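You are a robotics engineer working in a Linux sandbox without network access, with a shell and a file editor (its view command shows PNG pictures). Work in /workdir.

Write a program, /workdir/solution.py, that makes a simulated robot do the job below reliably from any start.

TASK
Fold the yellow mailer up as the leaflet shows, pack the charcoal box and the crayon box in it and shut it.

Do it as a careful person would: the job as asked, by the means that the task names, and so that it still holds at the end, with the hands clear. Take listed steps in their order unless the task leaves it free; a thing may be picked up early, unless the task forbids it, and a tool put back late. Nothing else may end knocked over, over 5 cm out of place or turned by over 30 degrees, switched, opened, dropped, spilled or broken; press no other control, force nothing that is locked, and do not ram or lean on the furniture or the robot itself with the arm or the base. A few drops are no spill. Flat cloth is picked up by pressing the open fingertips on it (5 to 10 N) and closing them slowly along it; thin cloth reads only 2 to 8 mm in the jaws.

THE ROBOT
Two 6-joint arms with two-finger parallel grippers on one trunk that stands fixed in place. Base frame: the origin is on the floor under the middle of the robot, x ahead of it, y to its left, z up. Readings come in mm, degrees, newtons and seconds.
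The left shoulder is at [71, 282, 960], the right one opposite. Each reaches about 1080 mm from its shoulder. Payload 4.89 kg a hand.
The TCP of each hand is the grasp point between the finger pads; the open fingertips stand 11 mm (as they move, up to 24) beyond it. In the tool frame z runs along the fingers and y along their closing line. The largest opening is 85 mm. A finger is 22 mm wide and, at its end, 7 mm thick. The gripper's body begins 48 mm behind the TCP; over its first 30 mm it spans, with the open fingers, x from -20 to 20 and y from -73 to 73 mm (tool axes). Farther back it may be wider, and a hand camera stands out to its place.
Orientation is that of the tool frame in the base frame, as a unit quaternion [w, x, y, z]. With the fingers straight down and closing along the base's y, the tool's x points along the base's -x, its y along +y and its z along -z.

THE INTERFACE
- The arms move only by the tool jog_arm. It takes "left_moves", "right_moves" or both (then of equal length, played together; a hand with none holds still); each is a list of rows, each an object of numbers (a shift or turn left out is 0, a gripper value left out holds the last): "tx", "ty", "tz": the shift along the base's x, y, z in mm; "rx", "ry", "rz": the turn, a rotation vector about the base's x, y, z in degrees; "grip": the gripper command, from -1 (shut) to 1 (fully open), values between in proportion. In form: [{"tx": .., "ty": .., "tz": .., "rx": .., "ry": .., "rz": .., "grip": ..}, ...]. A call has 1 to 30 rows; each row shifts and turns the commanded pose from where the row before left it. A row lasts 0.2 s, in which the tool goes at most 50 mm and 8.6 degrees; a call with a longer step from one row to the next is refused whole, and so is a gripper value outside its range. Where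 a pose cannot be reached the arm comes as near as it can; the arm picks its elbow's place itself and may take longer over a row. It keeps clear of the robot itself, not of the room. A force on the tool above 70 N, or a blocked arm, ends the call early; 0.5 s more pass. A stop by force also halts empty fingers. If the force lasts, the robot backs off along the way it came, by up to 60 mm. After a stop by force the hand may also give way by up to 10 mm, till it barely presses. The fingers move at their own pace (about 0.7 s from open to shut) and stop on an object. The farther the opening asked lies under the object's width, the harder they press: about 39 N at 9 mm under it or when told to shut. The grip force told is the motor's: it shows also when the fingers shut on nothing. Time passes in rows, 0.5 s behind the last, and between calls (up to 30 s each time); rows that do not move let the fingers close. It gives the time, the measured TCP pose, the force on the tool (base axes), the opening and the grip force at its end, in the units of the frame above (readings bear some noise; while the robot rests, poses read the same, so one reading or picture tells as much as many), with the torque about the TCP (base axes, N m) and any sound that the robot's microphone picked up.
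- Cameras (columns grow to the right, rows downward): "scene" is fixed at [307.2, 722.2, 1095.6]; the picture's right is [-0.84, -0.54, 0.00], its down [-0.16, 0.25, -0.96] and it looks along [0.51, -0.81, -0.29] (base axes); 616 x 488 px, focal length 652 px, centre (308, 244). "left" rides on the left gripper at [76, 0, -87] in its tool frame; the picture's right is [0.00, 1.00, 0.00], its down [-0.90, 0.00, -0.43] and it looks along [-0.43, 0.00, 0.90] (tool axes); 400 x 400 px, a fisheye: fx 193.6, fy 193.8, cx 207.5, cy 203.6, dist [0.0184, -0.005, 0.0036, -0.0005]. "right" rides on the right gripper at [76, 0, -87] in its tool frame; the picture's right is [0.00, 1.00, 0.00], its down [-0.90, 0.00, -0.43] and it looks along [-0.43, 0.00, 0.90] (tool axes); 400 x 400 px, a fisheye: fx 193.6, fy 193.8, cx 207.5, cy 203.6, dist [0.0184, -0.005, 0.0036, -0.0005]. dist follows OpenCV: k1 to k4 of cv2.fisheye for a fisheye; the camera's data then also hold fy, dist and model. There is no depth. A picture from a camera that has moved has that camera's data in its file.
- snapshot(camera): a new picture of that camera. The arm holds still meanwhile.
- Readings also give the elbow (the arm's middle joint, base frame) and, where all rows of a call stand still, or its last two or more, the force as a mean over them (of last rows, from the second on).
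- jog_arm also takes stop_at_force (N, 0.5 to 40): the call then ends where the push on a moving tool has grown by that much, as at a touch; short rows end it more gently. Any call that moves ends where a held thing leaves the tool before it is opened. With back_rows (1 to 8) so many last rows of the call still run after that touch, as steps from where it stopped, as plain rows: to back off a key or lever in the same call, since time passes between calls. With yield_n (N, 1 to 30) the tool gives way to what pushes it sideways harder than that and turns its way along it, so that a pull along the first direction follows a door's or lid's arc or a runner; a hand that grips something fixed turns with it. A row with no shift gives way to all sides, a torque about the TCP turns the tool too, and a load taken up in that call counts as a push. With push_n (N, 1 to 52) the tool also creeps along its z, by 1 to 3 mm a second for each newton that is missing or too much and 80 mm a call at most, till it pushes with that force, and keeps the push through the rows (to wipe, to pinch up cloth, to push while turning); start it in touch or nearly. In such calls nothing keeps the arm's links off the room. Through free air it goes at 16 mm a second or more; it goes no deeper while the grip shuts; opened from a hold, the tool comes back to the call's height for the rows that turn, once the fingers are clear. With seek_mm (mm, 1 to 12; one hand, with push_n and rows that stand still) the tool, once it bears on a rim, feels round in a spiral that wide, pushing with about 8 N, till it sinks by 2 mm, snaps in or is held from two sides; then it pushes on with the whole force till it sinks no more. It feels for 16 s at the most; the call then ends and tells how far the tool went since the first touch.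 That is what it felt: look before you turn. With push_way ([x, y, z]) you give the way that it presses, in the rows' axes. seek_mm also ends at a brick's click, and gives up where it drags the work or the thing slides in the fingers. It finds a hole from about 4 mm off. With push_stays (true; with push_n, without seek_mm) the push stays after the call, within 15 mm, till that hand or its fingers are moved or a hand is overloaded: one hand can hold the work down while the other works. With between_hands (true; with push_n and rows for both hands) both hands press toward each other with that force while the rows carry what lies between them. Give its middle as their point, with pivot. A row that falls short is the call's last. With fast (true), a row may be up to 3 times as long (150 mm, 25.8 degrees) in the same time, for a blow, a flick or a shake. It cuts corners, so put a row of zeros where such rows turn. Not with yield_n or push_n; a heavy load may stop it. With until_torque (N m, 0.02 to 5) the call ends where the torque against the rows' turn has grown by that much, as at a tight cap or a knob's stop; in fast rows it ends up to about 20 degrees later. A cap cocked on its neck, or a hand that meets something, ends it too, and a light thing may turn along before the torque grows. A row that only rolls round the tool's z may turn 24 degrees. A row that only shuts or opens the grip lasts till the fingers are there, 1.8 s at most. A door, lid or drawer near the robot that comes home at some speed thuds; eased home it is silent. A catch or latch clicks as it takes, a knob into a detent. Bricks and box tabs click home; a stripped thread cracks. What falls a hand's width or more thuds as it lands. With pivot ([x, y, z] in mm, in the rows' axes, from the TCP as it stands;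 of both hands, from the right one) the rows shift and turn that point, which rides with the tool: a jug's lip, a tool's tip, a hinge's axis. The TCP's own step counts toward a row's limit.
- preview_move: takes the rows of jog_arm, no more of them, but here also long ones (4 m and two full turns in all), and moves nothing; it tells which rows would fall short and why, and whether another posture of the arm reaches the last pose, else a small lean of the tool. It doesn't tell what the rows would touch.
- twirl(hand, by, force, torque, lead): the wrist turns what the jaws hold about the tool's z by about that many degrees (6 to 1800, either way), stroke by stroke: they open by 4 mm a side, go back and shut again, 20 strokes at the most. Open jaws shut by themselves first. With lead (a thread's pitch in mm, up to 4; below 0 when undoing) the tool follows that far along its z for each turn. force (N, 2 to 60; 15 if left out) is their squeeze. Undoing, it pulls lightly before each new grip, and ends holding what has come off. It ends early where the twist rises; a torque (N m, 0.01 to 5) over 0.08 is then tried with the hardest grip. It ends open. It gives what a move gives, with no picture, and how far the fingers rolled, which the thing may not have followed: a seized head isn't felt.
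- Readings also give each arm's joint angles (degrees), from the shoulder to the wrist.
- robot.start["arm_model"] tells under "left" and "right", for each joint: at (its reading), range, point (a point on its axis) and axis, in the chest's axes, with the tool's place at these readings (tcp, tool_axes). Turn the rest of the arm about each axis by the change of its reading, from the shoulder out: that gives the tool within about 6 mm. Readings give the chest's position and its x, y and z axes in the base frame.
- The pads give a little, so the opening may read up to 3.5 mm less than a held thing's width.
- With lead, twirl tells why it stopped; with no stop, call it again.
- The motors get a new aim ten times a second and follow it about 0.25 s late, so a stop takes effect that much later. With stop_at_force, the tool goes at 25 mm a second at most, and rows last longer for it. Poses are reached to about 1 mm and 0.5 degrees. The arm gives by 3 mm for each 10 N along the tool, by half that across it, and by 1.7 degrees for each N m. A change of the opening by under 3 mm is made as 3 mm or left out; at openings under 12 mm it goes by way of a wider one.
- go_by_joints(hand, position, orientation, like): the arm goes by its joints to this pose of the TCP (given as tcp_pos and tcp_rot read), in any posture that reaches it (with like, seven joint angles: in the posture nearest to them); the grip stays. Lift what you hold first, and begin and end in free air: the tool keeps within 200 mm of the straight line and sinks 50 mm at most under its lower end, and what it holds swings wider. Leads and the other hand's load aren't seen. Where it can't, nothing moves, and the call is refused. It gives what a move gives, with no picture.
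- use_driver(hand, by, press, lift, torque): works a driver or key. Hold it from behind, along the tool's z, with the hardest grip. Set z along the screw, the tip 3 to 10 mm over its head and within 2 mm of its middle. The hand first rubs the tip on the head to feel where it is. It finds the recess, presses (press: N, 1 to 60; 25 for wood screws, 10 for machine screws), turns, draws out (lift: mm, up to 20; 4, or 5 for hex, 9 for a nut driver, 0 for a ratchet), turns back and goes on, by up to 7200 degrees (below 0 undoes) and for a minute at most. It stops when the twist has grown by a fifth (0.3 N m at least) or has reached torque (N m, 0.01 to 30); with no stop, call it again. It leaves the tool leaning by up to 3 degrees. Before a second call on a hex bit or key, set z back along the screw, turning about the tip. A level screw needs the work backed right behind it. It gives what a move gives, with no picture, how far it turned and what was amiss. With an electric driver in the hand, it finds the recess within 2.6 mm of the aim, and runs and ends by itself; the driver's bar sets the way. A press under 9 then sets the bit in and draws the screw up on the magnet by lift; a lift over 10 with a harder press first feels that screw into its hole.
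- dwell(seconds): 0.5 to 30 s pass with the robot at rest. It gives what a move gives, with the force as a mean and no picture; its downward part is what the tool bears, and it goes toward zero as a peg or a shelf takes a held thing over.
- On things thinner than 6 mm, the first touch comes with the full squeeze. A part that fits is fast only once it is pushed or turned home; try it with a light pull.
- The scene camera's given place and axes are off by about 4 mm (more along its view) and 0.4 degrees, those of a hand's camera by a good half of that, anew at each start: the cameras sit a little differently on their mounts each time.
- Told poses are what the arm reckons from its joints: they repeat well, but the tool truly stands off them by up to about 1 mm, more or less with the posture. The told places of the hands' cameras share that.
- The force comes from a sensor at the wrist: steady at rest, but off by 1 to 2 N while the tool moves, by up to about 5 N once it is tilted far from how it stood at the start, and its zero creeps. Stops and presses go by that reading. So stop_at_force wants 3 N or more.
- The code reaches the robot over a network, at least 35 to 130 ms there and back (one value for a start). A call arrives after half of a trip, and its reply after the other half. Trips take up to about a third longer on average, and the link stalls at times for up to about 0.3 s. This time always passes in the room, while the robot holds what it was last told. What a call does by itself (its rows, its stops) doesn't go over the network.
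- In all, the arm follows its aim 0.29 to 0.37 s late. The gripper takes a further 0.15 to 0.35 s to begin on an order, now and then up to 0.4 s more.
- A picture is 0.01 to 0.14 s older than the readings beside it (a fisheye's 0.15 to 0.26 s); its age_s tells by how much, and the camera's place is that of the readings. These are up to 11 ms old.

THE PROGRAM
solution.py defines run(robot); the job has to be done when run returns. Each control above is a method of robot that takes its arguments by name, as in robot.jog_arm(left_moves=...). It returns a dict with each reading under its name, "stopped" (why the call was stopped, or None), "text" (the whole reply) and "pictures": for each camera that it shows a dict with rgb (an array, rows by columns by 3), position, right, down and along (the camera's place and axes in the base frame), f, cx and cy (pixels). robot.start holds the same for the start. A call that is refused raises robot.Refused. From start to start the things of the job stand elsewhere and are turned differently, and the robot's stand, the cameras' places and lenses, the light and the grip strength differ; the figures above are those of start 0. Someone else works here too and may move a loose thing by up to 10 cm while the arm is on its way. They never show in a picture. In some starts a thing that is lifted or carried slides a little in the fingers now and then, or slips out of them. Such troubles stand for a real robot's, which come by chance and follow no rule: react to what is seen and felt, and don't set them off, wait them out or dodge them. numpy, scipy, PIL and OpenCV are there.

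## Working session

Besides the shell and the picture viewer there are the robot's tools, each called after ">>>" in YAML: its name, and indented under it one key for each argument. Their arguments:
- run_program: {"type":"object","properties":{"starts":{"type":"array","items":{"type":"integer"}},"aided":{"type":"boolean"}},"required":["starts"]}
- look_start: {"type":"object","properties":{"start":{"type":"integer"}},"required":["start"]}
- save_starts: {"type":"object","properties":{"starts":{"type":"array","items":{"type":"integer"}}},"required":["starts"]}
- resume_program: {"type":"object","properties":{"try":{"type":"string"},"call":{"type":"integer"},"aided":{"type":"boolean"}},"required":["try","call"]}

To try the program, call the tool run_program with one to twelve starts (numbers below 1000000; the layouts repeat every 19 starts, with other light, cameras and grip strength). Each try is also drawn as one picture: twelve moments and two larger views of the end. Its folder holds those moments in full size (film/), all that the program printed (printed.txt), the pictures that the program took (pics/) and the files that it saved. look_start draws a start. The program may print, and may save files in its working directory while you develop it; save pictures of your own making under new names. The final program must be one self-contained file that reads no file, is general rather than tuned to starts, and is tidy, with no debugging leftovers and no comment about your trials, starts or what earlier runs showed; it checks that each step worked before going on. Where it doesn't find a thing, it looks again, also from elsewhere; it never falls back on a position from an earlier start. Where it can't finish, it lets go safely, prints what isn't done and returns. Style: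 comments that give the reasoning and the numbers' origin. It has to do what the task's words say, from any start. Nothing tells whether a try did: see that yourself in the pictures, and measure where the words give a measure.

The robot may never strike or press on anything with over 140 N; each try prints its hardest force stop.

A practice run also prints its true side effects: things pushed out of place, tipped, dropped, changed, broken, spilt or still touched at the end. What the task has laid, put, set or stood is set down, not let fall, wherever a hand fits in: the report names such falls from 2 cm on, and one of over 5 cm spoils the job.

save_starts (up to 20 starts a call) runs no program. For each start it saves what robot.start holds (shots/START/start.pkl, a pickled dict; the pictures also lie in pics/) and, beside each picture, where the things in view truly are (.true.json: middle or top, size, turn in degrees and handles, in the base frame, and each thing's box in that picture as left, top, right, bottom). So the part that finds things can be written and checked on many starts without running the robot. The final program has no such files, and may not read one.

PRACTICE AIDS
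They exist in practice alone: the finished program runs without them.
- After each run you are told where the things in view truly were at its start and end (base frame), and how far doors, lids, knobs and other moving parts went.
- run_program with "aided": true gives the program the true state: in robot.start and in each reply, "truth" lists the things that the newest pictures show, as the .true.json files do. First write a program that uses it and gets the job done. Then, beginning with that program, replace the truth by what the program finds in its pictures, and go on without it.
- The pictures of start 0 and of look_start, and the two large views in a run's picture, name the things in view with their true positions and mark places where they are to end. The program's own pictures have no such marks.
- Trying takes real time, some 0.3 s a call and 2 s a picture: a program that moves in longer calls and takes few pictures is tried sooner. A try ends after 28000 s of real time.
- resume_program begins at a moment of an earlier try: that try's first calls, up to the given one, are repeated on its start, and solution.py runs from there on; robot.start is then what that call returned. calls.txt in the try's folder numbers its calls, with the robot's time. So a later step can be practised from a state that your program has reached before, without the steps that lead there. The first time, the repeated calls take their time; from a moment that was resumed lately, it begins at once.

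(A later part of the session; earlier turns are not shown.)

View /workdir/v/m.png

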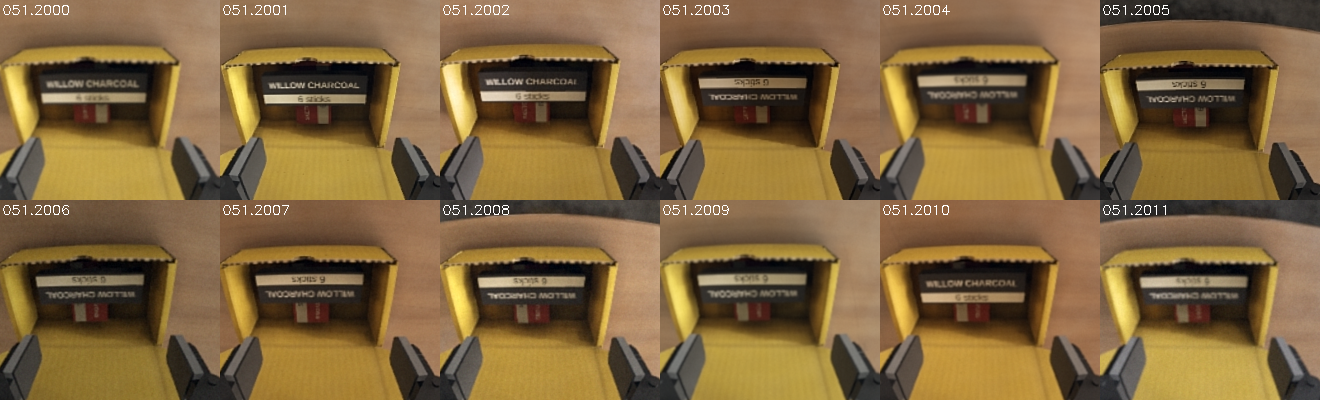

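View /workdir/runs/051_start2006/film.png

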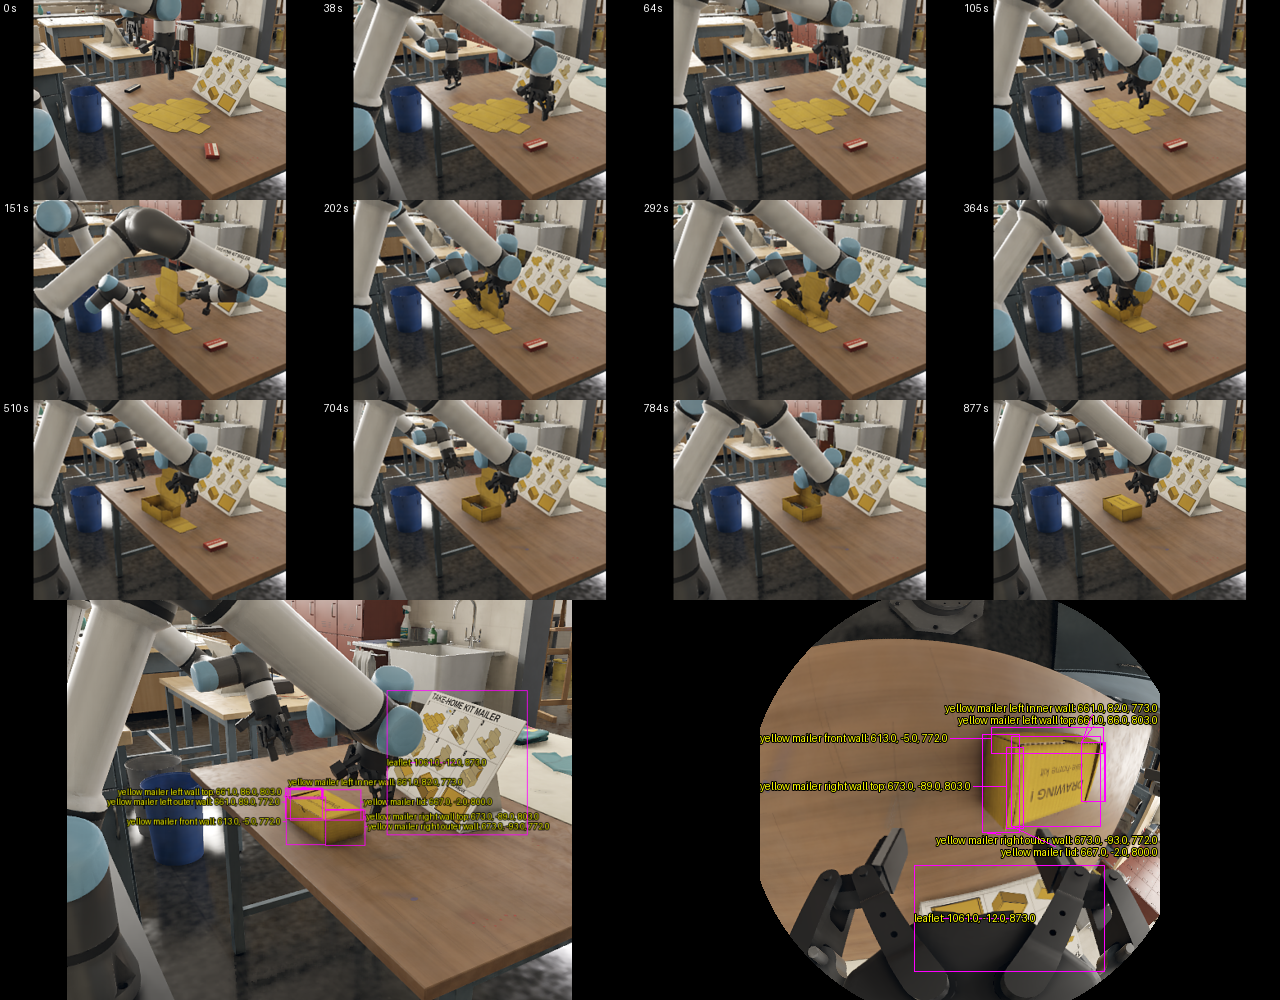

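>>> run_program:
  starts: [2012,2013,2014,2015,2016,2017,2018,3007,3012,3013,3015,3016]

```text
start 2012: the program ran to its end; ended at 861 s after 385 calls; force stops 0; side effects: none; picture: runs/052_start2012/film.png
truly, at the start (base frame, mm): yellow mailer middle [760.0, 2.0, 741.0], turned 64.0 degrees; charcoal box middle [684.0, 342.0, 748.0], turned 85.0 degrees; yellow mailer inside top [756.0, 4.0, 743.0], turned 64.0 degrees; crayon box middle [792.0, -284.0, 748.0], turned -12.0 degrees; yellow mailer right lid wing middle [655.0, 168.0, 741.0], turned to 0.0 degrees (shut 90.0, open 0.0); yellow mailer right back ear middle [735.0, 139.0, 741.0], turned to 0.0 degrees (shut 90.0, open 0.0); yellow mailer tuck flap middle [539.0, 112.0, 741.0], turned to -0.0 degrees (shut 90.0, open 0.0); yellow mailer left inner wall middle [676.0, -167.0, 741.0], turned to 0.0 degrees (shut 90.0, open 0.0); yellow mailer lid middle [610.0, 77.0, 741.0], turned to -0.0 degrees (shut 90.0, open 0.0); yellow mailer left wall top middle [691.0, -137.0, 741.0], turned to 0.0 degrees (shut 90.0, open 0.0); yellow mailer right inner wall middle [843.0, 171.0, 741.0], turned to 0.0 degrees (shut 90.0, open 0.0); yellow mailer right wall top middle [829.0, 142.0, 741.0], turned to 0.0 degrees (shut 90.0, open 0.0); yellow mailer back wall middle [684.0, 40.0, 741.0], turned to -0.0 degrees (shut 90.0, open 0.0); yellow mailer right outer wall middle [814.0, 111.0, 741.0], turned to -0.0 degrees (shut 90.0, open 0.0); yellow mailer left outer wall middle [706.0, -107.0, 741.0], turned to -0.0 degrees (shut 90.0, open 0.0); yellow mailer left front ear middle [785.0, -134.0, 741.0], turned to -0.0 degrees (shut 90.0, open 0.0)
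truly, at the end (base frame, mm): yellow mailer right wall top middle [663.0, -91.0, 803.0], turned to 80.9 degrees (shut 90.0, open 0.0); yellow mailer left wall top middle [656.0, 84.0, 803.0], turned to 79.9 degrees (shut 90.0, open 0.0); yellow mailer right outer wall middle [663.0, -94.0, 772.0], turned to 89.6 degrees (shut 90.0, open 0.0); yellow mailer left outer wall middle [656.0, 88.0, 772.0], turned to 89.6 degrees (shut 90.0, open 0.0); yellow mailer right inner wall middle [663.0, -87.0, 774.0], turned to 98.4 degrees (shut 90.0, open 0.0); yellow mailer left inner wall middle [656.0, 81.0, 774.0], turned to 99.3 degrees (shut 90.0, open 0.0); yellow mailer right lid wing middle [663.0, -79.0, 778.0], turned to 98.2 degrees (shut 90.0, open 0.0); yellow mailer lid middle [660.0, -3.0, 800.0], turned to 91.3 degrees (shut 90.0, open 0.0); yellow mailer front wall middle [605.0, -5.0, 772.0], turned to 89.2 degrees (shut 90.0, open 0.0); leaflet middle [1041.0, -71.0, 873.0], turned -106.0 degrees
truly, parts that move: yellow mailer right lid wing turns from 90 (shut) to 0 (open) degrees: 0 at the start, -19.7 to 169.4 on the way, 98.2 at the end; yellow mailer right back ear turns from 90 (shut) to 0 (open) degrees: 0 at the start, -10.8 to 150.2 on the way, 89.5 at the end; yellow mailer tuck flap turns from 90 (shut) to 0 (open) degrees: -0 at the start, -0 to 111.2 on the way, 88.3 at the end; yellow mailer left inner wall turns from 90 (shut) to 0 (open) degrees: 0 at the start, 0 to 110.6 on the way, 99.3 at the end; yellow mailer lid turns from 90 (shut) to 0 (open) degrees: -0 at the start, -19.4 to 91.3 on the way, 91.3 at the end; yellow mailer left wall top turns from 90 (shut) to 0 (open) degrees: 0 at the start, -0.9 to 83.1 on the way, 79.9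 at the end; yellow mailer right inner wall turns from 90 (shut) to 0 (open) degrees: 0 at the start, 0 to 104.9 on the way, 98.4 at the end; yellow mailer right wall top turns from 90 (shut) to 0 (open) degrees: 0 at the start, -1.1 to 99.5 on the way, 80.9 at the end
The mailer is folded, packed and shut.

start 2013: the program ran to its end; ended at 853 s after 363 calls; force stops 0; side effects: none; picture: runs/052_start2013/film.png
truly, at the start (base frame, mm): yellow mailer middle [684.0, -35.0, 741.0], turned -66.0 degrees; charcoal box middle [698.0, 320.0, 748.0], turned 85.0 degrees; yellow mailer inside top [687.0, -34.0, 743.0], turned -66.0 degrees; crayon box middle [868.0, -338.0, 748.0], turned -64.0 degrees; yellow mailer left inner wall middle [608.0, 137.0, 741.0], turned to 0.0 degrees (shut 90.0, open 0.0); yellow mailer left wall top middle [621.0, 107.0, 741.0], turned to 0.0 degrees (shut 90.0, open 0.0); yellow mailer right front ear middle [652.0, -171.0, 741.0], turned to -0.0 degrees (shut 90.0, open 0.0); yellow mailer left outer wall middle [635.0, 76.0, 741.0], turned to -0.0 degrees (shut 90.0, open 0.0); yellow mailer left front ear middle [563.0, 33.0, 741.0], turned to -0.0 degrees (shut 90.0, open 0.0); yellow mailer right inner wall middle [760.0, -208.0, 741.0], turned to 0.0 degrees (shut 90.0, open 0.0); yellow mailer right wall top middle [746.0, -178.0, 741.0], turned to 0.0 degrees (shut 90.0, open 0.0); yellow mailer right outer wall middle [732.0, -147.0, 741.0], turned to -0.0 degrees (shut 90.0, open 0.0); yellow mailer left back ear middle [715.0, 100.0, 741.0], turned to 0.0 degrees (shut 90.0, open 0.0); yellow mailer front wall middle [606.0, -69.0, 741.0], turned to 0.0 degrees (shut 90.0, open 0.0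); yellow mailer right back ear middle [804.0, -104.0, 741.0], turned to 0.0 degrees (shut 90.0, open 0.0); yellow mailer left lid wing middle [796.0, 125.0, 741.0], turned to 0.0 degrees (shut 90.0, open 0.0)
truly, at the end (base frame, mm): yellow mailer right wall top middle [662.0, -86.0, 803.0], turned to 79.9 degrees (shut 90.0, open 0.0); yellow mailer left wall top middle [662.0, 89.0, 803.0], turned to 83.6 degrees (shut 90.0, open 0.0); yellow mailer right outer wall middle [662.0, -90.0, 772.0], turned to 89.6 degrees (shut 90.0, open 0.0); yellow mailer left outer wall middle [662.0, 92.0, 772.0], turned to 89.6 degrees (shut 90.0, open 0.0); yellow mailer right inner wall middle [662.0, -83.0, 774.0], turned to 99.3 degrees (shut 90.0, open 0.0); yellow mailer left inner wall middle [662.0, 85.0, 773.0], turned to 95.6 degrees (shut 90.0, open 0.0); yellow mailer lid middle [662.0, 1.0, 800.0], turned to 91.3 degrees (shut 90.0, open 0.0); yellow mailer front wall middle [608.0, 1.0, 772.0], turned to 89.2 degrees (shut 90.0, open 0.0)
truly, parts that move: yellow mailer left inner wall turns from 90 (shut) to 0 (open) degrees: 0 at the start, 0 to 111.4 on the way, 95.6 at the end; yellow mailer left wall top turns from 90 (shut) to 0 (open) degrees: 0 at the start, -1.1 to 85 on the way, 83.6 at the end; yellow mailer right front ear turns from 90 (shut) to 0 (open) degrees: -0 at the start, -6.7 to 149.9 on the way, 89.5 at the end; yellow mailer left outer wall turns from 90 (shut) to 0 (open) degrees: -0 at the start, -0 to 91.8 on the way, 89.6 at the end; yellow mailer left front ear turns from 90 (shut) to 0 (open) degrees: -0 at the start, -6.7 to 154 on the way, 89.5 at the end; yellow mailer right inner wall turns from 90 (shut) to 0 (open) degrees: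 0 at the start, 0 to 110.2 on the way, 99.3 at the end; yellow mailer right wall top turns from 90 (shut) to 0 (open) degrees: 0 at the start, -1.1 to 99 on the way, 79.9 at the end; yellow mailer right outer wall turns from 90 (shut) to 0 (open) degrees: -0 at the start, -0 to 90.4 on the way, 89.6 at the end
The mailer is folded, packed and shut.

start 2014: the program ran to its end; ended at 870 s after 380 calls; force stops 0; side effects: none; picture: runs/052_start2014/film.png
truly, at the start (base frame, mm): yellow mailer middle [758.0, -20.0, 741.0], turned 27.0 degrees; charcoal box middle [812.0, 296.0, 748.0], turned -58.0 degrees; yellow mailer inside top [756.0, -17.0, 743.0], turned 27.0 degrees; crayon box middle [900.0, -336.0, 748.0], turned -11.0 degrees; yellow mailer left front ear middle [696.0, -144.0, 741.0], turned to -0.0 degrees (shut 90.0, open 0.0); yellow mailer tuck flap middle [647.0, 200.0, 741.0], turned to -0.0 degrees (shut 90.0, open 0.0); yellow mailer left inner wall middle [589.0, -105.0, 741.0], turned to 0.0 degrees (shut 90.0, open 0.0); yellow mailer left wall top middle [619.0, -90.0, 741.0], turned to -0.0 degrees (shut 90.0, open 0.0); yellow mailer lid middle [682.0, 129.0, 741.0], turned to -0.0 degrees (shut 90.0, open 0.0); yellow mailer left outer wall middle [649.0, -75.0, 741.0], turned to -0.0 degrees (shut 90.0, open 0.0); yellow mailer left lid wing middle [591.0, 84.0, 741.0], turned to 0.0 degrees (shut 90.0, open 0.0); yellow mailer front wall middle [795.0, -95.0, 741.0], turned to 0.0 degrees (shut 90.0, open 0.0); yellow mailer right lid wing middle [773.0, 176.0, 741.0], turned to 0.0 degrees (shut 90.0, open 0.0); yellow mailer back wall middle [720.0, 55.0, 741.0], turned to -0.0 degrees (shut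 90.0, open 0.0); yellow mailer left back ear middle [621.0, 4.0, 741.0], turned to 0.0 degrees (shut 90.0, open 0.0); yellow mailer right back ear middle [820.0, 104.0, 741.0], turned to 0.0 degrees (shut 90.0, open 0.0)
truly, at the end (base frame, mm): yellow mailer right wall top middle [661.0, -87.0, 803.0], turned to 80.7 degrees (shut 90.0, open 0.0); yellow mailer left wall top middle [657.0, 88.0, 803.0], turned to 79.8 degrees (shut 90.0, open 0.0); yellow mailer right outer wall middle [661.0, -91.0, 772.0], turned to 89.6 degrees (shut 90.0, open 0.0); yellow mailer left outer wall middle [657.0, 91.0, 772.0], turned to 89.6 degrees (shut 90.0, open 0.0); yellow mailer right inner wall middle [661.0, -84.0, 774.0], turned to 98.5 degrees (shut 90.0, open 0.0); yellow mailer right lid wing middle [662.0, -76.0, 778.0], turned to 97.1 degrees (shut 90.0, open 0.0); yellow mailer left inner wall middle [657.0, 84.0, 774.0], turned to 99.4 degrees (shut 90.0, open 0.0); yellow mailer lid middle [659.0, 0.0, 800.0], turned to 91.3 degrees (shut 90.0, open 0.0); yellow mailer front wall middle [605.0, -1.0, 772.0], turned to 89.2 degrees (shut 90.0, open 0.0)
truly, parts that move: yellow mailer left front ear turns from 90 (shut) to 0 (open) degrees: -0 at the start, -11 to 154.9 on the way, 89.5 at the end; yellow mailer tuck flap turns from 90 (shut) to 0 (open) degrees: -0 at the start, -0 to 114 on the way, 88.3 at the end; yellow mailer left inner wall turns from 90 (shut) to 0 (open) degrees: 0 at the start, 0 to 111 on the way, 99.4 at the end; yellow mailer left wall top turns from 90 (shut) to 0 (open) degrees: -0 at the start, -1.2 to 84.3 on the way, 79.8 at the end; yellow mailer lid turns from 90 (shut) to 0 (open) degrees: -0 at the start, -21.1 to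 91.3 on the way, 91.3 at the end; yellow mailer left outer wall turns from 90 (shut) to 0 (open) degrees: -0 at the start, -0 to 91.9 on the way, 89.6 at the end; yellow mailer left lid wing turns from 90 (shut) to 0 (open) degrees: 0 at the start, 0 to 169.8 on the way, 97.7 at the end; yellow mailer front wall turns from 90 (shut) to 0 (open) degrees: 0 at the start, 0 to 140.2 on the way, 89.2 at the end
The mailer is folded, packed and shut.

start 2015: the program ran to its end; ended at 66 s after 44 calls; force stops 0; side effects: none; picture: runs/052_start2015/film.png
truly, at the start (base frame, mm): yellow mailer middle [631.0, 72.0, 741.0], turned -80.0 degrees; charcoal box middle [792.0, 328.0, 748.0], turned 64.0 degrees; yellow mailer inside top [634.0, 72.0, 743.0], turned -80.0 degrees; crayon box middle [685.0, -235.0, 748.0], turned 79.0 degrees; yellow mailer left inner wall middle [599.0, 258.0, 741.0], turned to 0.0 degrees (shut 90.0, open 0.0); yellow mailer left wall top middle [604.0, 225.0, 741.0], turned to 0.0 degrees (shut 90.0, open 0.0); yellow mailer left outer wall middle [610.0, 191.0, 741.0], turned to -0.0 degrees (shut 90.0, open 0.0); yellow mailer left front ear middle [530.0, 167.0, 741.0], turned to -0.0 degrees (shut 90.0, open 0.0); yellow mailer right inner wall middle [662.0, -114.0, 741.0], turned to 0.0 degrees (shut 90.0, open 0.0); yellow mailer right wall top middle [657.0, -81.0, 741.0], turned to 0.0 degrees (shut 90.0, open 0.0); yellow mailer left back ear middle [694.0, 195.0, 741.0], turned to 0.0 degrees (shut 90.0, open 0.0); yellow mailer right front ear middle [567.0, -52.0, 741.0], turned to -0.0 degrees (shut 90.0, open 0.0); yellow mailer right outer wall middle [651.0, -48.0, 741.0], turned to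 -0.0 degrees (shut 90.0, open 0.0); yellow mailer left lid wing middle [779.0, 200.0, 741.0], turned to 0.0 degrees (shut 90.0, open 0.0); yellow mailer front wall middle [548.0, 57.0, 741.0], turned to 0.0 degrees (shut 90.0, open 0.0); yellow mailer right back ear middle [731.0, -24.0, 741.0], turned to 0.0 degrees (shut 90.0, open 0.0)
truly, at the end (base frame, mm): yellow mailer middle [631.0, 72.0, 741.0], turned -80.0 degrees; charcoal box middle [792.0, 328.0, 748.0], turned 64.0 degrees; yellow mailer inside top [634.0, 72.0, 743.0], turned -80.0 degrees; crayon box middle [685.0, -235.0, 748.0], turned 79.0 degrees; yellow mailer left back ear middle [694.0, 195.0, 741.0], turned to 0.0 degrees (shut 90.0, open 0.0); yellow mailer left lid wing middle [779.0, 200.0, 741.0], turned to 0.0 degrees (shut 90.0, open 0.0); yellow mailer left wall top middle [604.0, 225.0, 741.0], turned to 0.0 degrees (shut 90.0, open 0.0); yellow mailer left outer wall middle [610.0, 191.0, 741.0], turned to -0.0 degrees (shut 90.0, open 0.0); yellow mailer left inner wall middle [599.0, 258.0, 741.0], turned to 0.0 degrees (shut 90.0, open 0.0); yellow mailer right inner wall middle [662.0, -114.0, 741.0], turned to 0.0 degrees (shut 90.0, open 0.0); yellow mailer back wall middle [714.0, 86.0, 741.0], turned to -0.0 degrees (shut 90.0, open 0.0); yellow mailer right wall top middle [657.0, -81.0, 741.0], turned to 0.0 degrees (shut 90.0, open 0.0); yellow mailer lid middle [796.0, 100.0, 741.0], turned to -0.0 degrees (shut 90.0, open 0.0); yellow mailer left front ear middle [530.0, 167.0, 741.0], turned to -0.0 degrees (shut 90.0, open 0.0); yellow mailer right outer wall middle [651.0, -48.0, 741.0], turned to -0.0 degrees (shut 90.0, open 0.0); yellow mailer tuck flap middle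 [874.0, 113.0, 741.0], turned to -0.0 degrees (shut 90.0, open 0.0)
truly, parts that move: yellow mailer left inner wall turns from 90 (shut) to 0 (open) degrees: 0 at the start, 0 to 0 on the way, 0 at the end; yellow mailer left wall top turns from 90 (shut) to 0 (open) degrees: 0 at the start, 0 to 0 on the way, 0 at the end; yellow mailer left outer wall turns from 90 (shut) to 0 (open) degrees: -0 at the start, -0 to -0 on the way, -0 at the end; yellow mailer left front ear turns from 90 (shut) to 0 (open) degrees: -0 at the start, -0 to -0 on the way, -0 at the end; yellow mailer right inner wall turns from 90 (shut) to 0 (open) degrees: 0 at the start, 0 to 0 on the way, 0 at the end; yellow mailer right wall top turns from 90 (shut) to 0 (open) degrees: 0 at the start, 0 to 0 on the way, 0 at the end; yellow mailer left back ear turns from 90 (shut) to 0 (open) degrees: 0 at the start, 0 to 0 on the way, 0 at the end; yellow mailer right front ear turns from 90 (shut) to 0 (open) degrees: -0 at the start, -0 to -0 on the way, -0 at the end
Stopped, as the crayon box is not where it is seen from above. Not done: put the crayon box aside, put the charcoal box aside, lay the blank square, fold up the back wall, fold up the front wall, fold in the right ears, fold in the left ears, raise the left side, roll in the left wall, raise the right side, roll in the right wall, pack the crayon box, pack the charcoal box, fold in the left wing, fold in the right wing, shut the lid

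start 2016: the program ran to its end; ended at 831 s after 363 calls; force stops 0; side effects: none; picture: runs/052_start2016/film.png
truly, at the start (base frame, mm): yellow mailer middle [717.0, -40.0, 741.0], turned -128.0 degrees; charcoal box middle [861.0, 270.0, 748.0], turned -97.0 degrees; yellow mailer inside top [720.0, -42.0, 743.0], turned -128.0 degrees; crayon box middle [693.0, -296.0, 748.0], turned -172.0 degrees; yellow mailer right inner wall middle [600.0, -188.0, 741.0], turned to 0.0 degrees (shut 90.0, open 0.0); yellow mailer right wall top middle [621.0, -162.0, 741.0], turned to 0.0 degrees (shut 90.0, open 0.0); yellow mailer right outer wall middle [642.0, -136.0, 741.0], turned to -0.0 degrees (shut 90.0, open 0.0); yellow mailer right front ear middle [583.0, -76.0, 741.0], turned to -0.0 degrees (shut 90.0, open 0.0); yellow mailer right back ear middle [714.0, -179.0, 741.0], turned to 0.0 degrees (shut 90.0, open 0.0); yellow mailer front wall middle [651.0, 12.0, 741.0], turned to 0.0 degrees (shut 90.0, open 0.0); yellow mailer right lid wing middle [786.0, -224.0, 741.0], turned to 0.0 degrees (shut 90.0, open 0.0); yellow mailer back wall middle [784.0, -92.0, 741.0], turned to -0.0 degrees (shut 90.0, open 0.0); yellow mailer lid middle [849.0, -144.0, 741.0], turned to -0.0 degrees (shut 90.0, open 0.0); yellow mailer left front ear middle [720.0, 99.0, 741.0], turned to -0.0 degrees (shut 90.0, open 0.0)
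truly, at the end (base frame, mm): yellow mailer middle [658.0, -2.0, 741.0], turned -91.0 degrees; yellow mailer right wall top middle [656.0, -90.0, 803.0], turned to 80.8 degrees (shut 90.0, open 0.0); yellow mailer left wall top middle [660.0, 85.0, 803.0], turned to 85.0 degrees (shut 90.0, open 0.0); yellow mailer right outer wall middle [656.0, -93.0, 772.0], turned to 89.6 degrees (shut 90.0, open 0.0); yellow mailer left outer wall middle [660.0, 89.0, 772.0], turned to 89.6 degrees (shut 90.0, open 0.0); yellow mailer right inner wall middle [656.0, -86.0, 774.0], turned to 98.4 degrees (shut 90.0, open 0.0); yellow mailer right lid wing middle [658.0, -79.0, 778.0], turned to 97.0 degrees (shut 90.0, open 0.0); yellow mailer left inner wall middle [660.0, 82.0, 773.0], turned to 94.3 degrees (shut 90.0, open 0.0); yellow mailer lid middle [659.0, -2.0, 800.0], turned to 91.3 degrees (shut 90.0, open 0.0); yellow mailer front wall middle [604.0, -1.0, 772.0], turned to 89.2 degrees (shut 90.0, open 0.0)
truly, parts that move: yellow mailer right inner wall turns from 90 (shut) to 0 (open) degrees: 0 at the start, 0 to 110.4 on the way, 98.4 at the end; yellow mailer right wall top turns from 90 (shut) to 0 (open) degrees: 0 at the start, -1 to 98.9 on the way, 80.8 at the end; yellow mailer right outer wall turns from 90 (shut) to 0 (open) degrees: -0 at the start, -0 to 90.4 on the way, 89.6 at the end; yellow mailer right front ear turns from 90 (shut) to 0 (open) degrees: -0 at the start, -8.5 to 149.3 on the way, 89.5 at the end; yellow mailer right back ear turns from 90 (shut) to 0 (open) degrees: 0 at the start, -10.9 to 152.9 on the way, 89.5 at the end; yellow mailer front wall turns from 90 (shut) to 0 (open) degrees: 0 at the start, 0 to 139 on the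 way, 89.2 at the end; yellow mailer right lid wing turns from 90 (shut) to 0 (open) degrees: 0 at the start, -19.5 to 167.2 on the way, 97 at the end; yellow mailer back wall turns from 90 (shut) to 0 (open) degrees: -0 at the start, -0 to 141.1 on the way, 91.2 at the end
The mailer is folded, packed and shut.

start 2017: the program ran to its end; ended at 930 s after 403 calls; force stops 0; side effects: none; picture: runs/052_start2017/film.png
truly, at the start (base frame, mm): yellow mailer middle [711.0, 14.0, 741.0], turned -26.0 degrees; charcoal box middle [638.0, 381.0, 748.0], turned -98.0 degrees; yellow mailer inside top [712.0, 17.0, 743.0], turned -26.0 degrees; crayon box middle [620.0, -418.0, 748.0], turned 72.0 degrees; yellow mailer right front ear middle [775.0, -109.0, 741.0], turned to -0.0 degrees (shut 90.0, open 0.0); yellow mailer front wall middle [674.0, -62.0, 741.0], turned to 0.0 degrees (shut 90.0, open 0.0); yellow mailer left lid wing middle [691.0, 209.0, 741.0], turned to 0.0 degrees (shut 90.0, open 0.0); yellow mailer left front ear middle [574.0, -13.0, 741.0], turned to -0.0 degrees (shut 90.0, open 0.0); yellow mailer left back ear middle [646.0, 137.0, 741.0], turned to 0.0 degrees (shut 90.0, open 0.0); yellow mailer tuck flap middle [817.0, 236.0, 741.0], turned to -0.0 degrees (shut 90.0, open 0.0); yellow mailer lid middle [783.0, 165.0, 741.0], turned to -0.0 degrees (shut 90.0, open 0.0); yellow mailer right outer wall middle [820.0, -39.0, 741.0], turned to -0.0 degrees (shut 90.0, open 0.0); yellow mailer right wall top middle [851.0, -53.0, 741.0], turned to 0.0 degrees (shut 90.0, open 0.0); yellow mailer right inner wall middle [881.0, -68.0, 741.0], turned to 0.0 degrees (shut 90.0, open 0.0); yellow mailer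 left inner wall middle [540.0, 95.0, 741.0], turned to 0.0 degrees (shut 90.0, open 0.0); yellow mailer left wall top middle [570.0, 81.0, 741.0], turned to -0.0 degrees (shut 90.0, open 0.0)
truly, at the end (base frame, mm): yellow mailer right wall top middle [657.0, -88.0, 803.0], turned to 82.3 degrees (shut 90.0, open 0.0); yellow mailer left wall top middle [652.0, 87.0, 803.0], turned to 82.1 degrees (shut 90.0, open 0.0); yellow mailer right outer wall middle [657.0, -92.0, 772.0], turned to 89.6 degrees (shut 90.0, open 0.0); yellow mailer left outer wall middle [652.0, 90.0, 772.0], turned to 89.6 degrees (shut 90.0, open 0.0); yellow mailer right inner wall middle [657.0, -85.0, 773.0], turned to 97.0 degrees (shut 90.0, open 0.0); yellow mailer right lid wing middle [658.0, -77.0, 778.0], turned to 98.2 degrees (shut 90.0, open 0.0); yellow mailer left inner wall middle [653.0, 83.0, 773.0], turned to 97.2 degrees (shut 90.0, open 0.0); yellow mailer lid middle [655.0, -1.0, 800.0], turned to 91.3 degrees (shut 90.0, open 0.0); yellow mailer front wall middle [600.0, -2.0, 772.0], turned to 89.2 degrees (shut 90.0, open 0.0); leaflet middle [1063.0, -42.0, 873.0], turned -93.0 degrees
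truly, parts that move: yellow mailer right front ear turns from 90 (shut) to 0 (open) degrees: -0 at the start, -7.5 to 150.4 on the way, 89.5 at the end; yellow mailer front wall turns from 90 (shut) to 0 (open) degrees: 0 at the start, 0 to 138.5 on the way, 89.2 at the end; yellow mailer left lid wing turns from 90 (shut) to 0 (open) degrees: 0 at the start, 0 to 166.5 on the way, 96.4 at the end; yellow mailer left front ear turns from 90 (shut) to 0 (open) degrees: -0 at the start, -7.5 to 151.7 on the way, 89.5 at the end; yellow mailer left back ear turns from 90 (shut) to 0 (open) degrees: 0 at the start, -0.9 to 156.7 on the way, 89.5 at the end; yellow mailer tuck flap turns from 90 (shut) to 0 (open) degrees: -0 at the start, -0.4 to 111.2 on the way, 88.3 at the end; yellow mailer lid turns from 90 (shut) to 0 (open) degrees: -0 at the start, -19.1 to 91.3 on the way, 91.3 at the end; yellow mailer right outer wall turns from 90 (shut) to 0 (open) degrees: -0 at the start, -0 to 90.5 on the way, 89.6 at the end
While trying to pack the crayon box: stopped in row 6 (right hand): the held thing left the tool; the commanded pose is now the measured one
The mailer is folded, packed and shut.

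start 2018: the program ran to its end; ended at 826 s after 355 calls; force stops 0; side effects: none; picture: runs/052_start2018/film.png
truly, at the start (base frame, mm): yellow mailer middle [650.0, -6.0, 741.0], turned -79.0 degrees; charcoal box middle [714.0, 335.0, 748.0], turned -7.0 degrees; yellow mailer inside top [654.0, -5.0, 743.0], turned -79.0 degrees; crayon box middle [582.0, -315.0, 748.0], turned -47.0 degrees; yellow mailer right inner wall middle [687.0, -191.0, 741.0], turned to 0.0 degrees (shut 90.0, open 0.0); yellow mailer right front ear middle [590.0, -131.0, 741.0], turned to -0.0 degrees (shut 90.0, open 0.0); yellow mailer right wall top middle [681.0, -158.0, 741.0], turned to 0.0 degrees (shut 90.0, open 0.0); yellow mailer right outer wall middle [674.0, -125.0, 741.0], turned to -0.0 degrees (shut 90.0, open 0.0); yellow mailer left inner wall middle [613.0, 179.0, 741.0], turned to 0.0 degrees (shut 90.0, open 0.0); yellow mailer left wall top middle [620.0, 147.0, 741.0], turned to 0.0 degrees (shut 90.0, open 0.0); yellow mailer left back ear middle [710.0, 120.0, 741.0], turned to 0.0 degrees (shut 90.0, open 0.0); yellow mailer left outer wall middle [627.0, 114.0, 741.0], turned to -0.0 degrees (shut 90.0, open 0.0); yellow mailer right back ear middle [753.0, -98.0, 741.0], turned to 0.0 degrees (shut 90.0, open 0.0); yellow mailer front wall middle [568.0, -22.0, 741.0], turned to 0.0 degrees (shut 90.0, open 0.0); yellow mailer left lid wing middle [795.0, 127.0, 741.0], turned to 0.0 degrees (shut 90.0, open 0.0); yellow mailer left front ear middle [547.0, 87.0, 741.0], turned to -0.0 degrees (shut 90.0, open 0.0)
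truly, at the end (base frame, mm): yellow mailer right wall top middle [657.0, -88.0, 803.0], turned to 80.6 degrees (shut 90.0, open 0.0); yellow mailer left wall top middle [650.0, 87.0, 803.0], turned to 83.2 degrees (shut 90.0, open 0.0); yellow mailer right outer wall middle [657.0, -91.0, 772.0], turned to 89.6 degrees (shut 90.0, open 0.0); yellow mailer left outer wall middle [650.0, 91.0, 772.0], turned to 89.6 degrees (shut 90.0, open 0.0); yellow mailer right inner wall middle [657.0, -84.0, 774.0], turned to 98.7 degrees (shut 90.0, open 0.0); yellow mailer right lid wing middle [658.0, -77.0, 778.0], turned to 96.9 degrees (shut 90.0, open 0.0); yellow mailer left inner wall middle [650.0, 83.0, 773.0], turned to 96.1 degrees (shut 90.0, open 0.0); yellow mailer lid middle [654.0, 0.0, 800.0], turned to 91.3 degrees (shut 90.0, open 0.0); yellow mailer front wall middle [599.0, -3.0, 772.0], turned to 89.2 degrees (shut 90.0, open 0.0); leaflet middle [1073.0, 81.0, 873.0], turned -86.0 degrees
truly, parts that move: yellow mailer right inner wall turns from 90 (shut) to 0 (open) degrees: 0 at the start, 0 to 107.8 on the way, 98.7 at the end; yellow mailer right front ear turns from 90 (shut) to 0 (open) degrees: -0 at the start, -9.2 to 149.7 on the way, 89.5 at the end; yellow mailer right wall top turns from 90 (shut) to 0 (open) degrees: 0 at the start, -1.1 to 99.1 on the way, 80.6 at the end; yellow mailer right outer wall turns from 90 (shut) to 0 (open) degrees: -0 at the start, -0 to 90.4 on the way, 89.6 at the end; yellow mailer left inner wall turns from 90 (shut) to 0 (open) degrees: 0 at the start, 0 to 110.6 on the way, 96.1 at the end; yellow mailer left wall top turns from 90 (shut) to 0 (open) degrees: 0 at the start, -1.2 to 83.5 on the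 way, 83.2 at the end; yellow mailer left back ear turns from 90 (shut) to 0 (open) degrees: 0 at the start, -0.8 to 155.9 on the way, 89.5 at the end; yellow mailer left outer wall turns from 90 (shut) to 0 (open) degrees: -0 at the start, -0 to 92 on the way, 89.6 at the end
The mailer is folded, packed and shut.

start 3007: the program ran to its end; ended at 919 s after 403 calls; force stops 0; side effects: none; picture: runs/052_start3007/film.png
truly, at the start (base frame, mm): yellow mailer middle [698.0, 84.0, 741.0], turned 121.0 degrees; charcoal box middle [834.0, 260.0, 748.0], turned -156.0 degrees; yellow mailer inside top [694.0, 82.0, 743.0], turned 121.0 degrees; crayon box middle [720.0, -353.0, 748.0], turned 138.0 degrees; yellow mailer left lid wing middle [608.0, -91.0, 741.0], turned to 0.0 degrees (shut 90.0, open 0.0); yellow mailer left back ear middle [685.0, -55.0, 741.0], turned to 0.0 degrees (shut 90.0, open 0.0); yellow mailer tuck flap middle [487.0, -45.0, 741.0], turned to -0.0 degrees (shut 90.0, open 0.0); yellow mailer right front ear middle [711.0, 222.0, 741.0], turned to -0.0 degrees (shut 90.0, open 0.0); yellow mailer right inner wall middle [599.0, 245.0, 741.0], turned to 0.0 degrees (shut 90.0, open 0.0); yellow mailer lid middle [555.0, -4.0, 741.0], turned to -0.0 degrees (shut 90.0, open 0.0); yellow mailer right wall top middle [617.0, 216.0, 741.0], turned to 0.0 degrees (shut 90.0, open 0.0); yellow mailer right outer wall middle [634.0, 187.0, 741.0], turned to -0.0 degrees (shut 90.0, open 0.0); yellow mailer left inner wall middle [796.0, -77.0, 741.0], turned to 0.0 degrees (shut 90.0, open 0.0); yellow mailer left wall top middle [779.0, -49.0, 741.0], turned to 0.0 degrees (shut 90.0, open 0.0); yellow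 mailer back wall middle [625.0, 39.0, 741.0], turned to -0.0 degrees (shut 90.0, open 0.0); yellow mailer left outer wall middle [761.0, -20.0, 741.0], turned to -0.0 degrees (shut 90.0, open 0.0)
truly, at the end (base frame, mm): yellow mailer right wall top middle [661.0, -89.0, 803.0], turned to 81.8 degrees (shut 90.0, open 0.0); yellow mailer left wall top middle [658.0, 86.0, 803.0], turned to 84.9 degrees (shut 90.0, open 0.0); yellow mailer right outer wall middle [661.0, -92.0, 772.0], turned to 89.6 degrees (shut 90.0, open 0.0); yellow mailer left outer wall middle [658.0, 90.0, 772.0], turned to 89.6 degrees (shut 90.0, open 0.0); yellow mailer right inner wall middle [661.0, -85.0, 773.0], turned to 97.4 degrees (shut 90.0, open 0.0); yellow mailer left inner wall middle [658.0, 82.0, 773.0], turned to 94.4 degrees (shut 90.0, open 0.0); yellow mailer lid middle [660.0, -1.0, 800.0], turned to 91.3 degrees (shut 90.0, open 0.0); yellow mailer tuck flap middle [608.0, -2.0, 771.0], turned to 88.2 degrees (shut 90.0, open 0.0); yellow mailer front wall middle [605.0, -2.0, 772.0], turned to 89.2 degrees (shut 90.0, open 0.0); leaflet middle [1064.0, -8.0, 873.0], turned -88.0 degrees
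truly, parts that move: yellow mailer left lid wing turns from 90 (shut) to 0 (open) degrees: 0 at the start, 0 to 167.1 on the way, 96.9 at the end; yellow mailer left back ear turns from 90 (shut) to 0 (open) degrees: 0 at the start, -0.8 to 154.1 on the way, 89.5 at the end; yellow mailer tuck flap turns from 90 (shut) to 0 (open) degrees: -0 at the start, -0 to 112.4 on the way, 88.2 at the end; yellow mailer right front ear turns from 90 (shut) to 0 (open) degrees: -0 at the start, -6.2 to 150.9 on the way, 89.5 at the end; yellow mailer right inner wall turns from 90 (shut) to 0 (open) degrees: 0 at the start, 0 to 109.6 on the way, 97.4 at the end; yellow mailer lid turns from 90 (shut) to 0 (open) degrees: -0 at the start, -19.7 to 91.3 on the way, 91.3 at the end; yellow mailer right wall top turns from 90 (shut) to 0 (open) degrees: 0 at the start, 0 to 99.1 on the way, 81.8 at the end; yellow mailer right outer wall turns from 90 (shut) to 0 (open) degrees: -0 at the start, -0 to 90.4 on the way, 89.6 at the end
While trying to put the crayon box aside: stopped in row 6 (right hand): the held thing left the tool; the commanded pose is now the measured one
The mailer is folded, packed and shut.

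start 3012: the program ran to its end; ended at 880 s after 381 calls; force stops 0; side effects: none; picture: runs/052_start3012/film.png
truly, at the start (base frame, mm): yellow mailer middle [772.0, -80.0, 741.0], turned -11.0 degrees; charcoal box middle [688.0, 325.0, 748.0], turned 42.0 degrees; yellow mailer inside top [773.0, -76.0, 743.0], turned -11.0 degrees; crayon box middle [755.0, -303.0, 748.0], turned 160.0 degrees; yellow mailer left lid wing middle [705.0, 105.0, 741.0], turned to 0.0 degrees (shut 90.0, open 0.0); yellow mailer tuck flap middle [821.0, 162.0, 741.0], turned to -0.0 degrees (shut 90.0, open 0.0); yellow mailer left front ear middle [647.0, -139.0, 741.0], turned to -0.0 degrees (shut 90.0, open 0.0); yellow mailer lid middle [805.0, 84.0, 741.0], turned to -0.0 degrees (shut 90.0, open 0.0); yellow mailer left back ear middle [679.0, 24.0, 741.0], turned to 0.0 degrees (shut 90.0, open 0.0); yellow mailer front wall middle [755.0, -162.0, 741.0], turned to 0.0 degrees (shut 90.0, open 0.0); yellow mailer left inner wall middle [587.0, -43.0, 741.0], turned to 0.0 degrees (shut 90.0, open 0.0); yellow mailer left wall top middle [620.0, -49.0, 741.0], turned to 0.0 degrees (shut 90.0, open 0.0); yellow mailer back wall middle [789.0, 3.0, 741.0], turned to -0.0 degrees (shut 90.0, open 0.0); yellow mailer left outer wall middle [653.0, -56.0, 741.0], turned to -0.0 degrees (shut 90.0, open 0.0); yellow mailer right lid wing middle [905.0, 64.0, 741.0], turned to 0.0 degrees (shut 90.0, open 0.0)
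truly, at the end (base frame, mm): yellow mailer right wall top middle [666.0, -86.0, 803.0], turned to 80.8 degrees (shut 90.0, open 0.0); yellow mailer left wall top middle [661.0, 89.0, 803.0], turned to 79.5 degrees (shut 90.0, open 0.0); yellow mailer right outer wall middle [666.0, -89.0, 772.0], turned to 89.6 degrees (shut 90.0, open 0.0); yellow mailer left outer wall middle [661.0, 92.0, 772.0], turned to 89.6 degrees (shut 90.0, open 0.0); yellow mailer right inner wall middle [666.0, -82.0, 774.0], turned to 98.5 degrees (shut 90.0, open 0.0); yellow mailer right lid wing middle [667.0, -76.0, 778.0], turned to 96.0 degrees (shut 90.0, open 0.0); yellow mailer left inner wall middle [661.0, 85.0, 774.0], turned to 99.7 degrees (shut 90.0, open 0.0); yellow mailer lid middle [664.0, 2.0, 800.0], turned to 91.3 degrees (shut 90.0, open 0.0); yellow mailer front wall middle [609.0, 0.0, 772.0], turned to 89.2 degrees (shut 90.0, open 0.0)
truly, parts that move: yellow mailer left lid wing turns from 90 (shut) to 0 (open) degrees: 0 at the start, 0 to 167.3 on the way, 96.9 at the end; yellow mailer tuck flap turns from 90 (shut) to 0 (open) degrees: -0 at the start, -0 to 111.5 on the way, 88.2 at the end; yellow mailer left front ear turns from 90 (shut) to 0 (open) degrees: -0 at the start, -7.8 to 155.5 on the way, 89.5 at the end; yellow mailer lid turns from 90 (shut) to 0 (open) degrees: -0 at the start, -18.5 to 91.3 on the way, 91.3 at the end; yellow mailer left back ear turns from 90 (shut) to 0 (open) degrees: 0 at the start, -0.8 to 152.3 on the way, 89.5 at the end; yellow mailer front wall turns from 90 (shut) to 0 (open) degrees: 0 at the start, 0 to 138.6 on the way, 89.2 at the end; yellow mailer left inner wall turns from 90 (shut) to 0 (open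) degrees: 0 at the start, 0 to 114.5 on the way, 99.7 at the end; yellow mailer left wall top turns from 90 (shut) to 0 (open) degrees: 0 at the start, -0.5 to 80.9 on the way, 79.5 at the end
The mailer is folded, packed and shut.

start 3013: the program ran to its end; ended at 822 s after 353 calls; force stops 0; side effects: none; picture: runs/052_start3013/film.png
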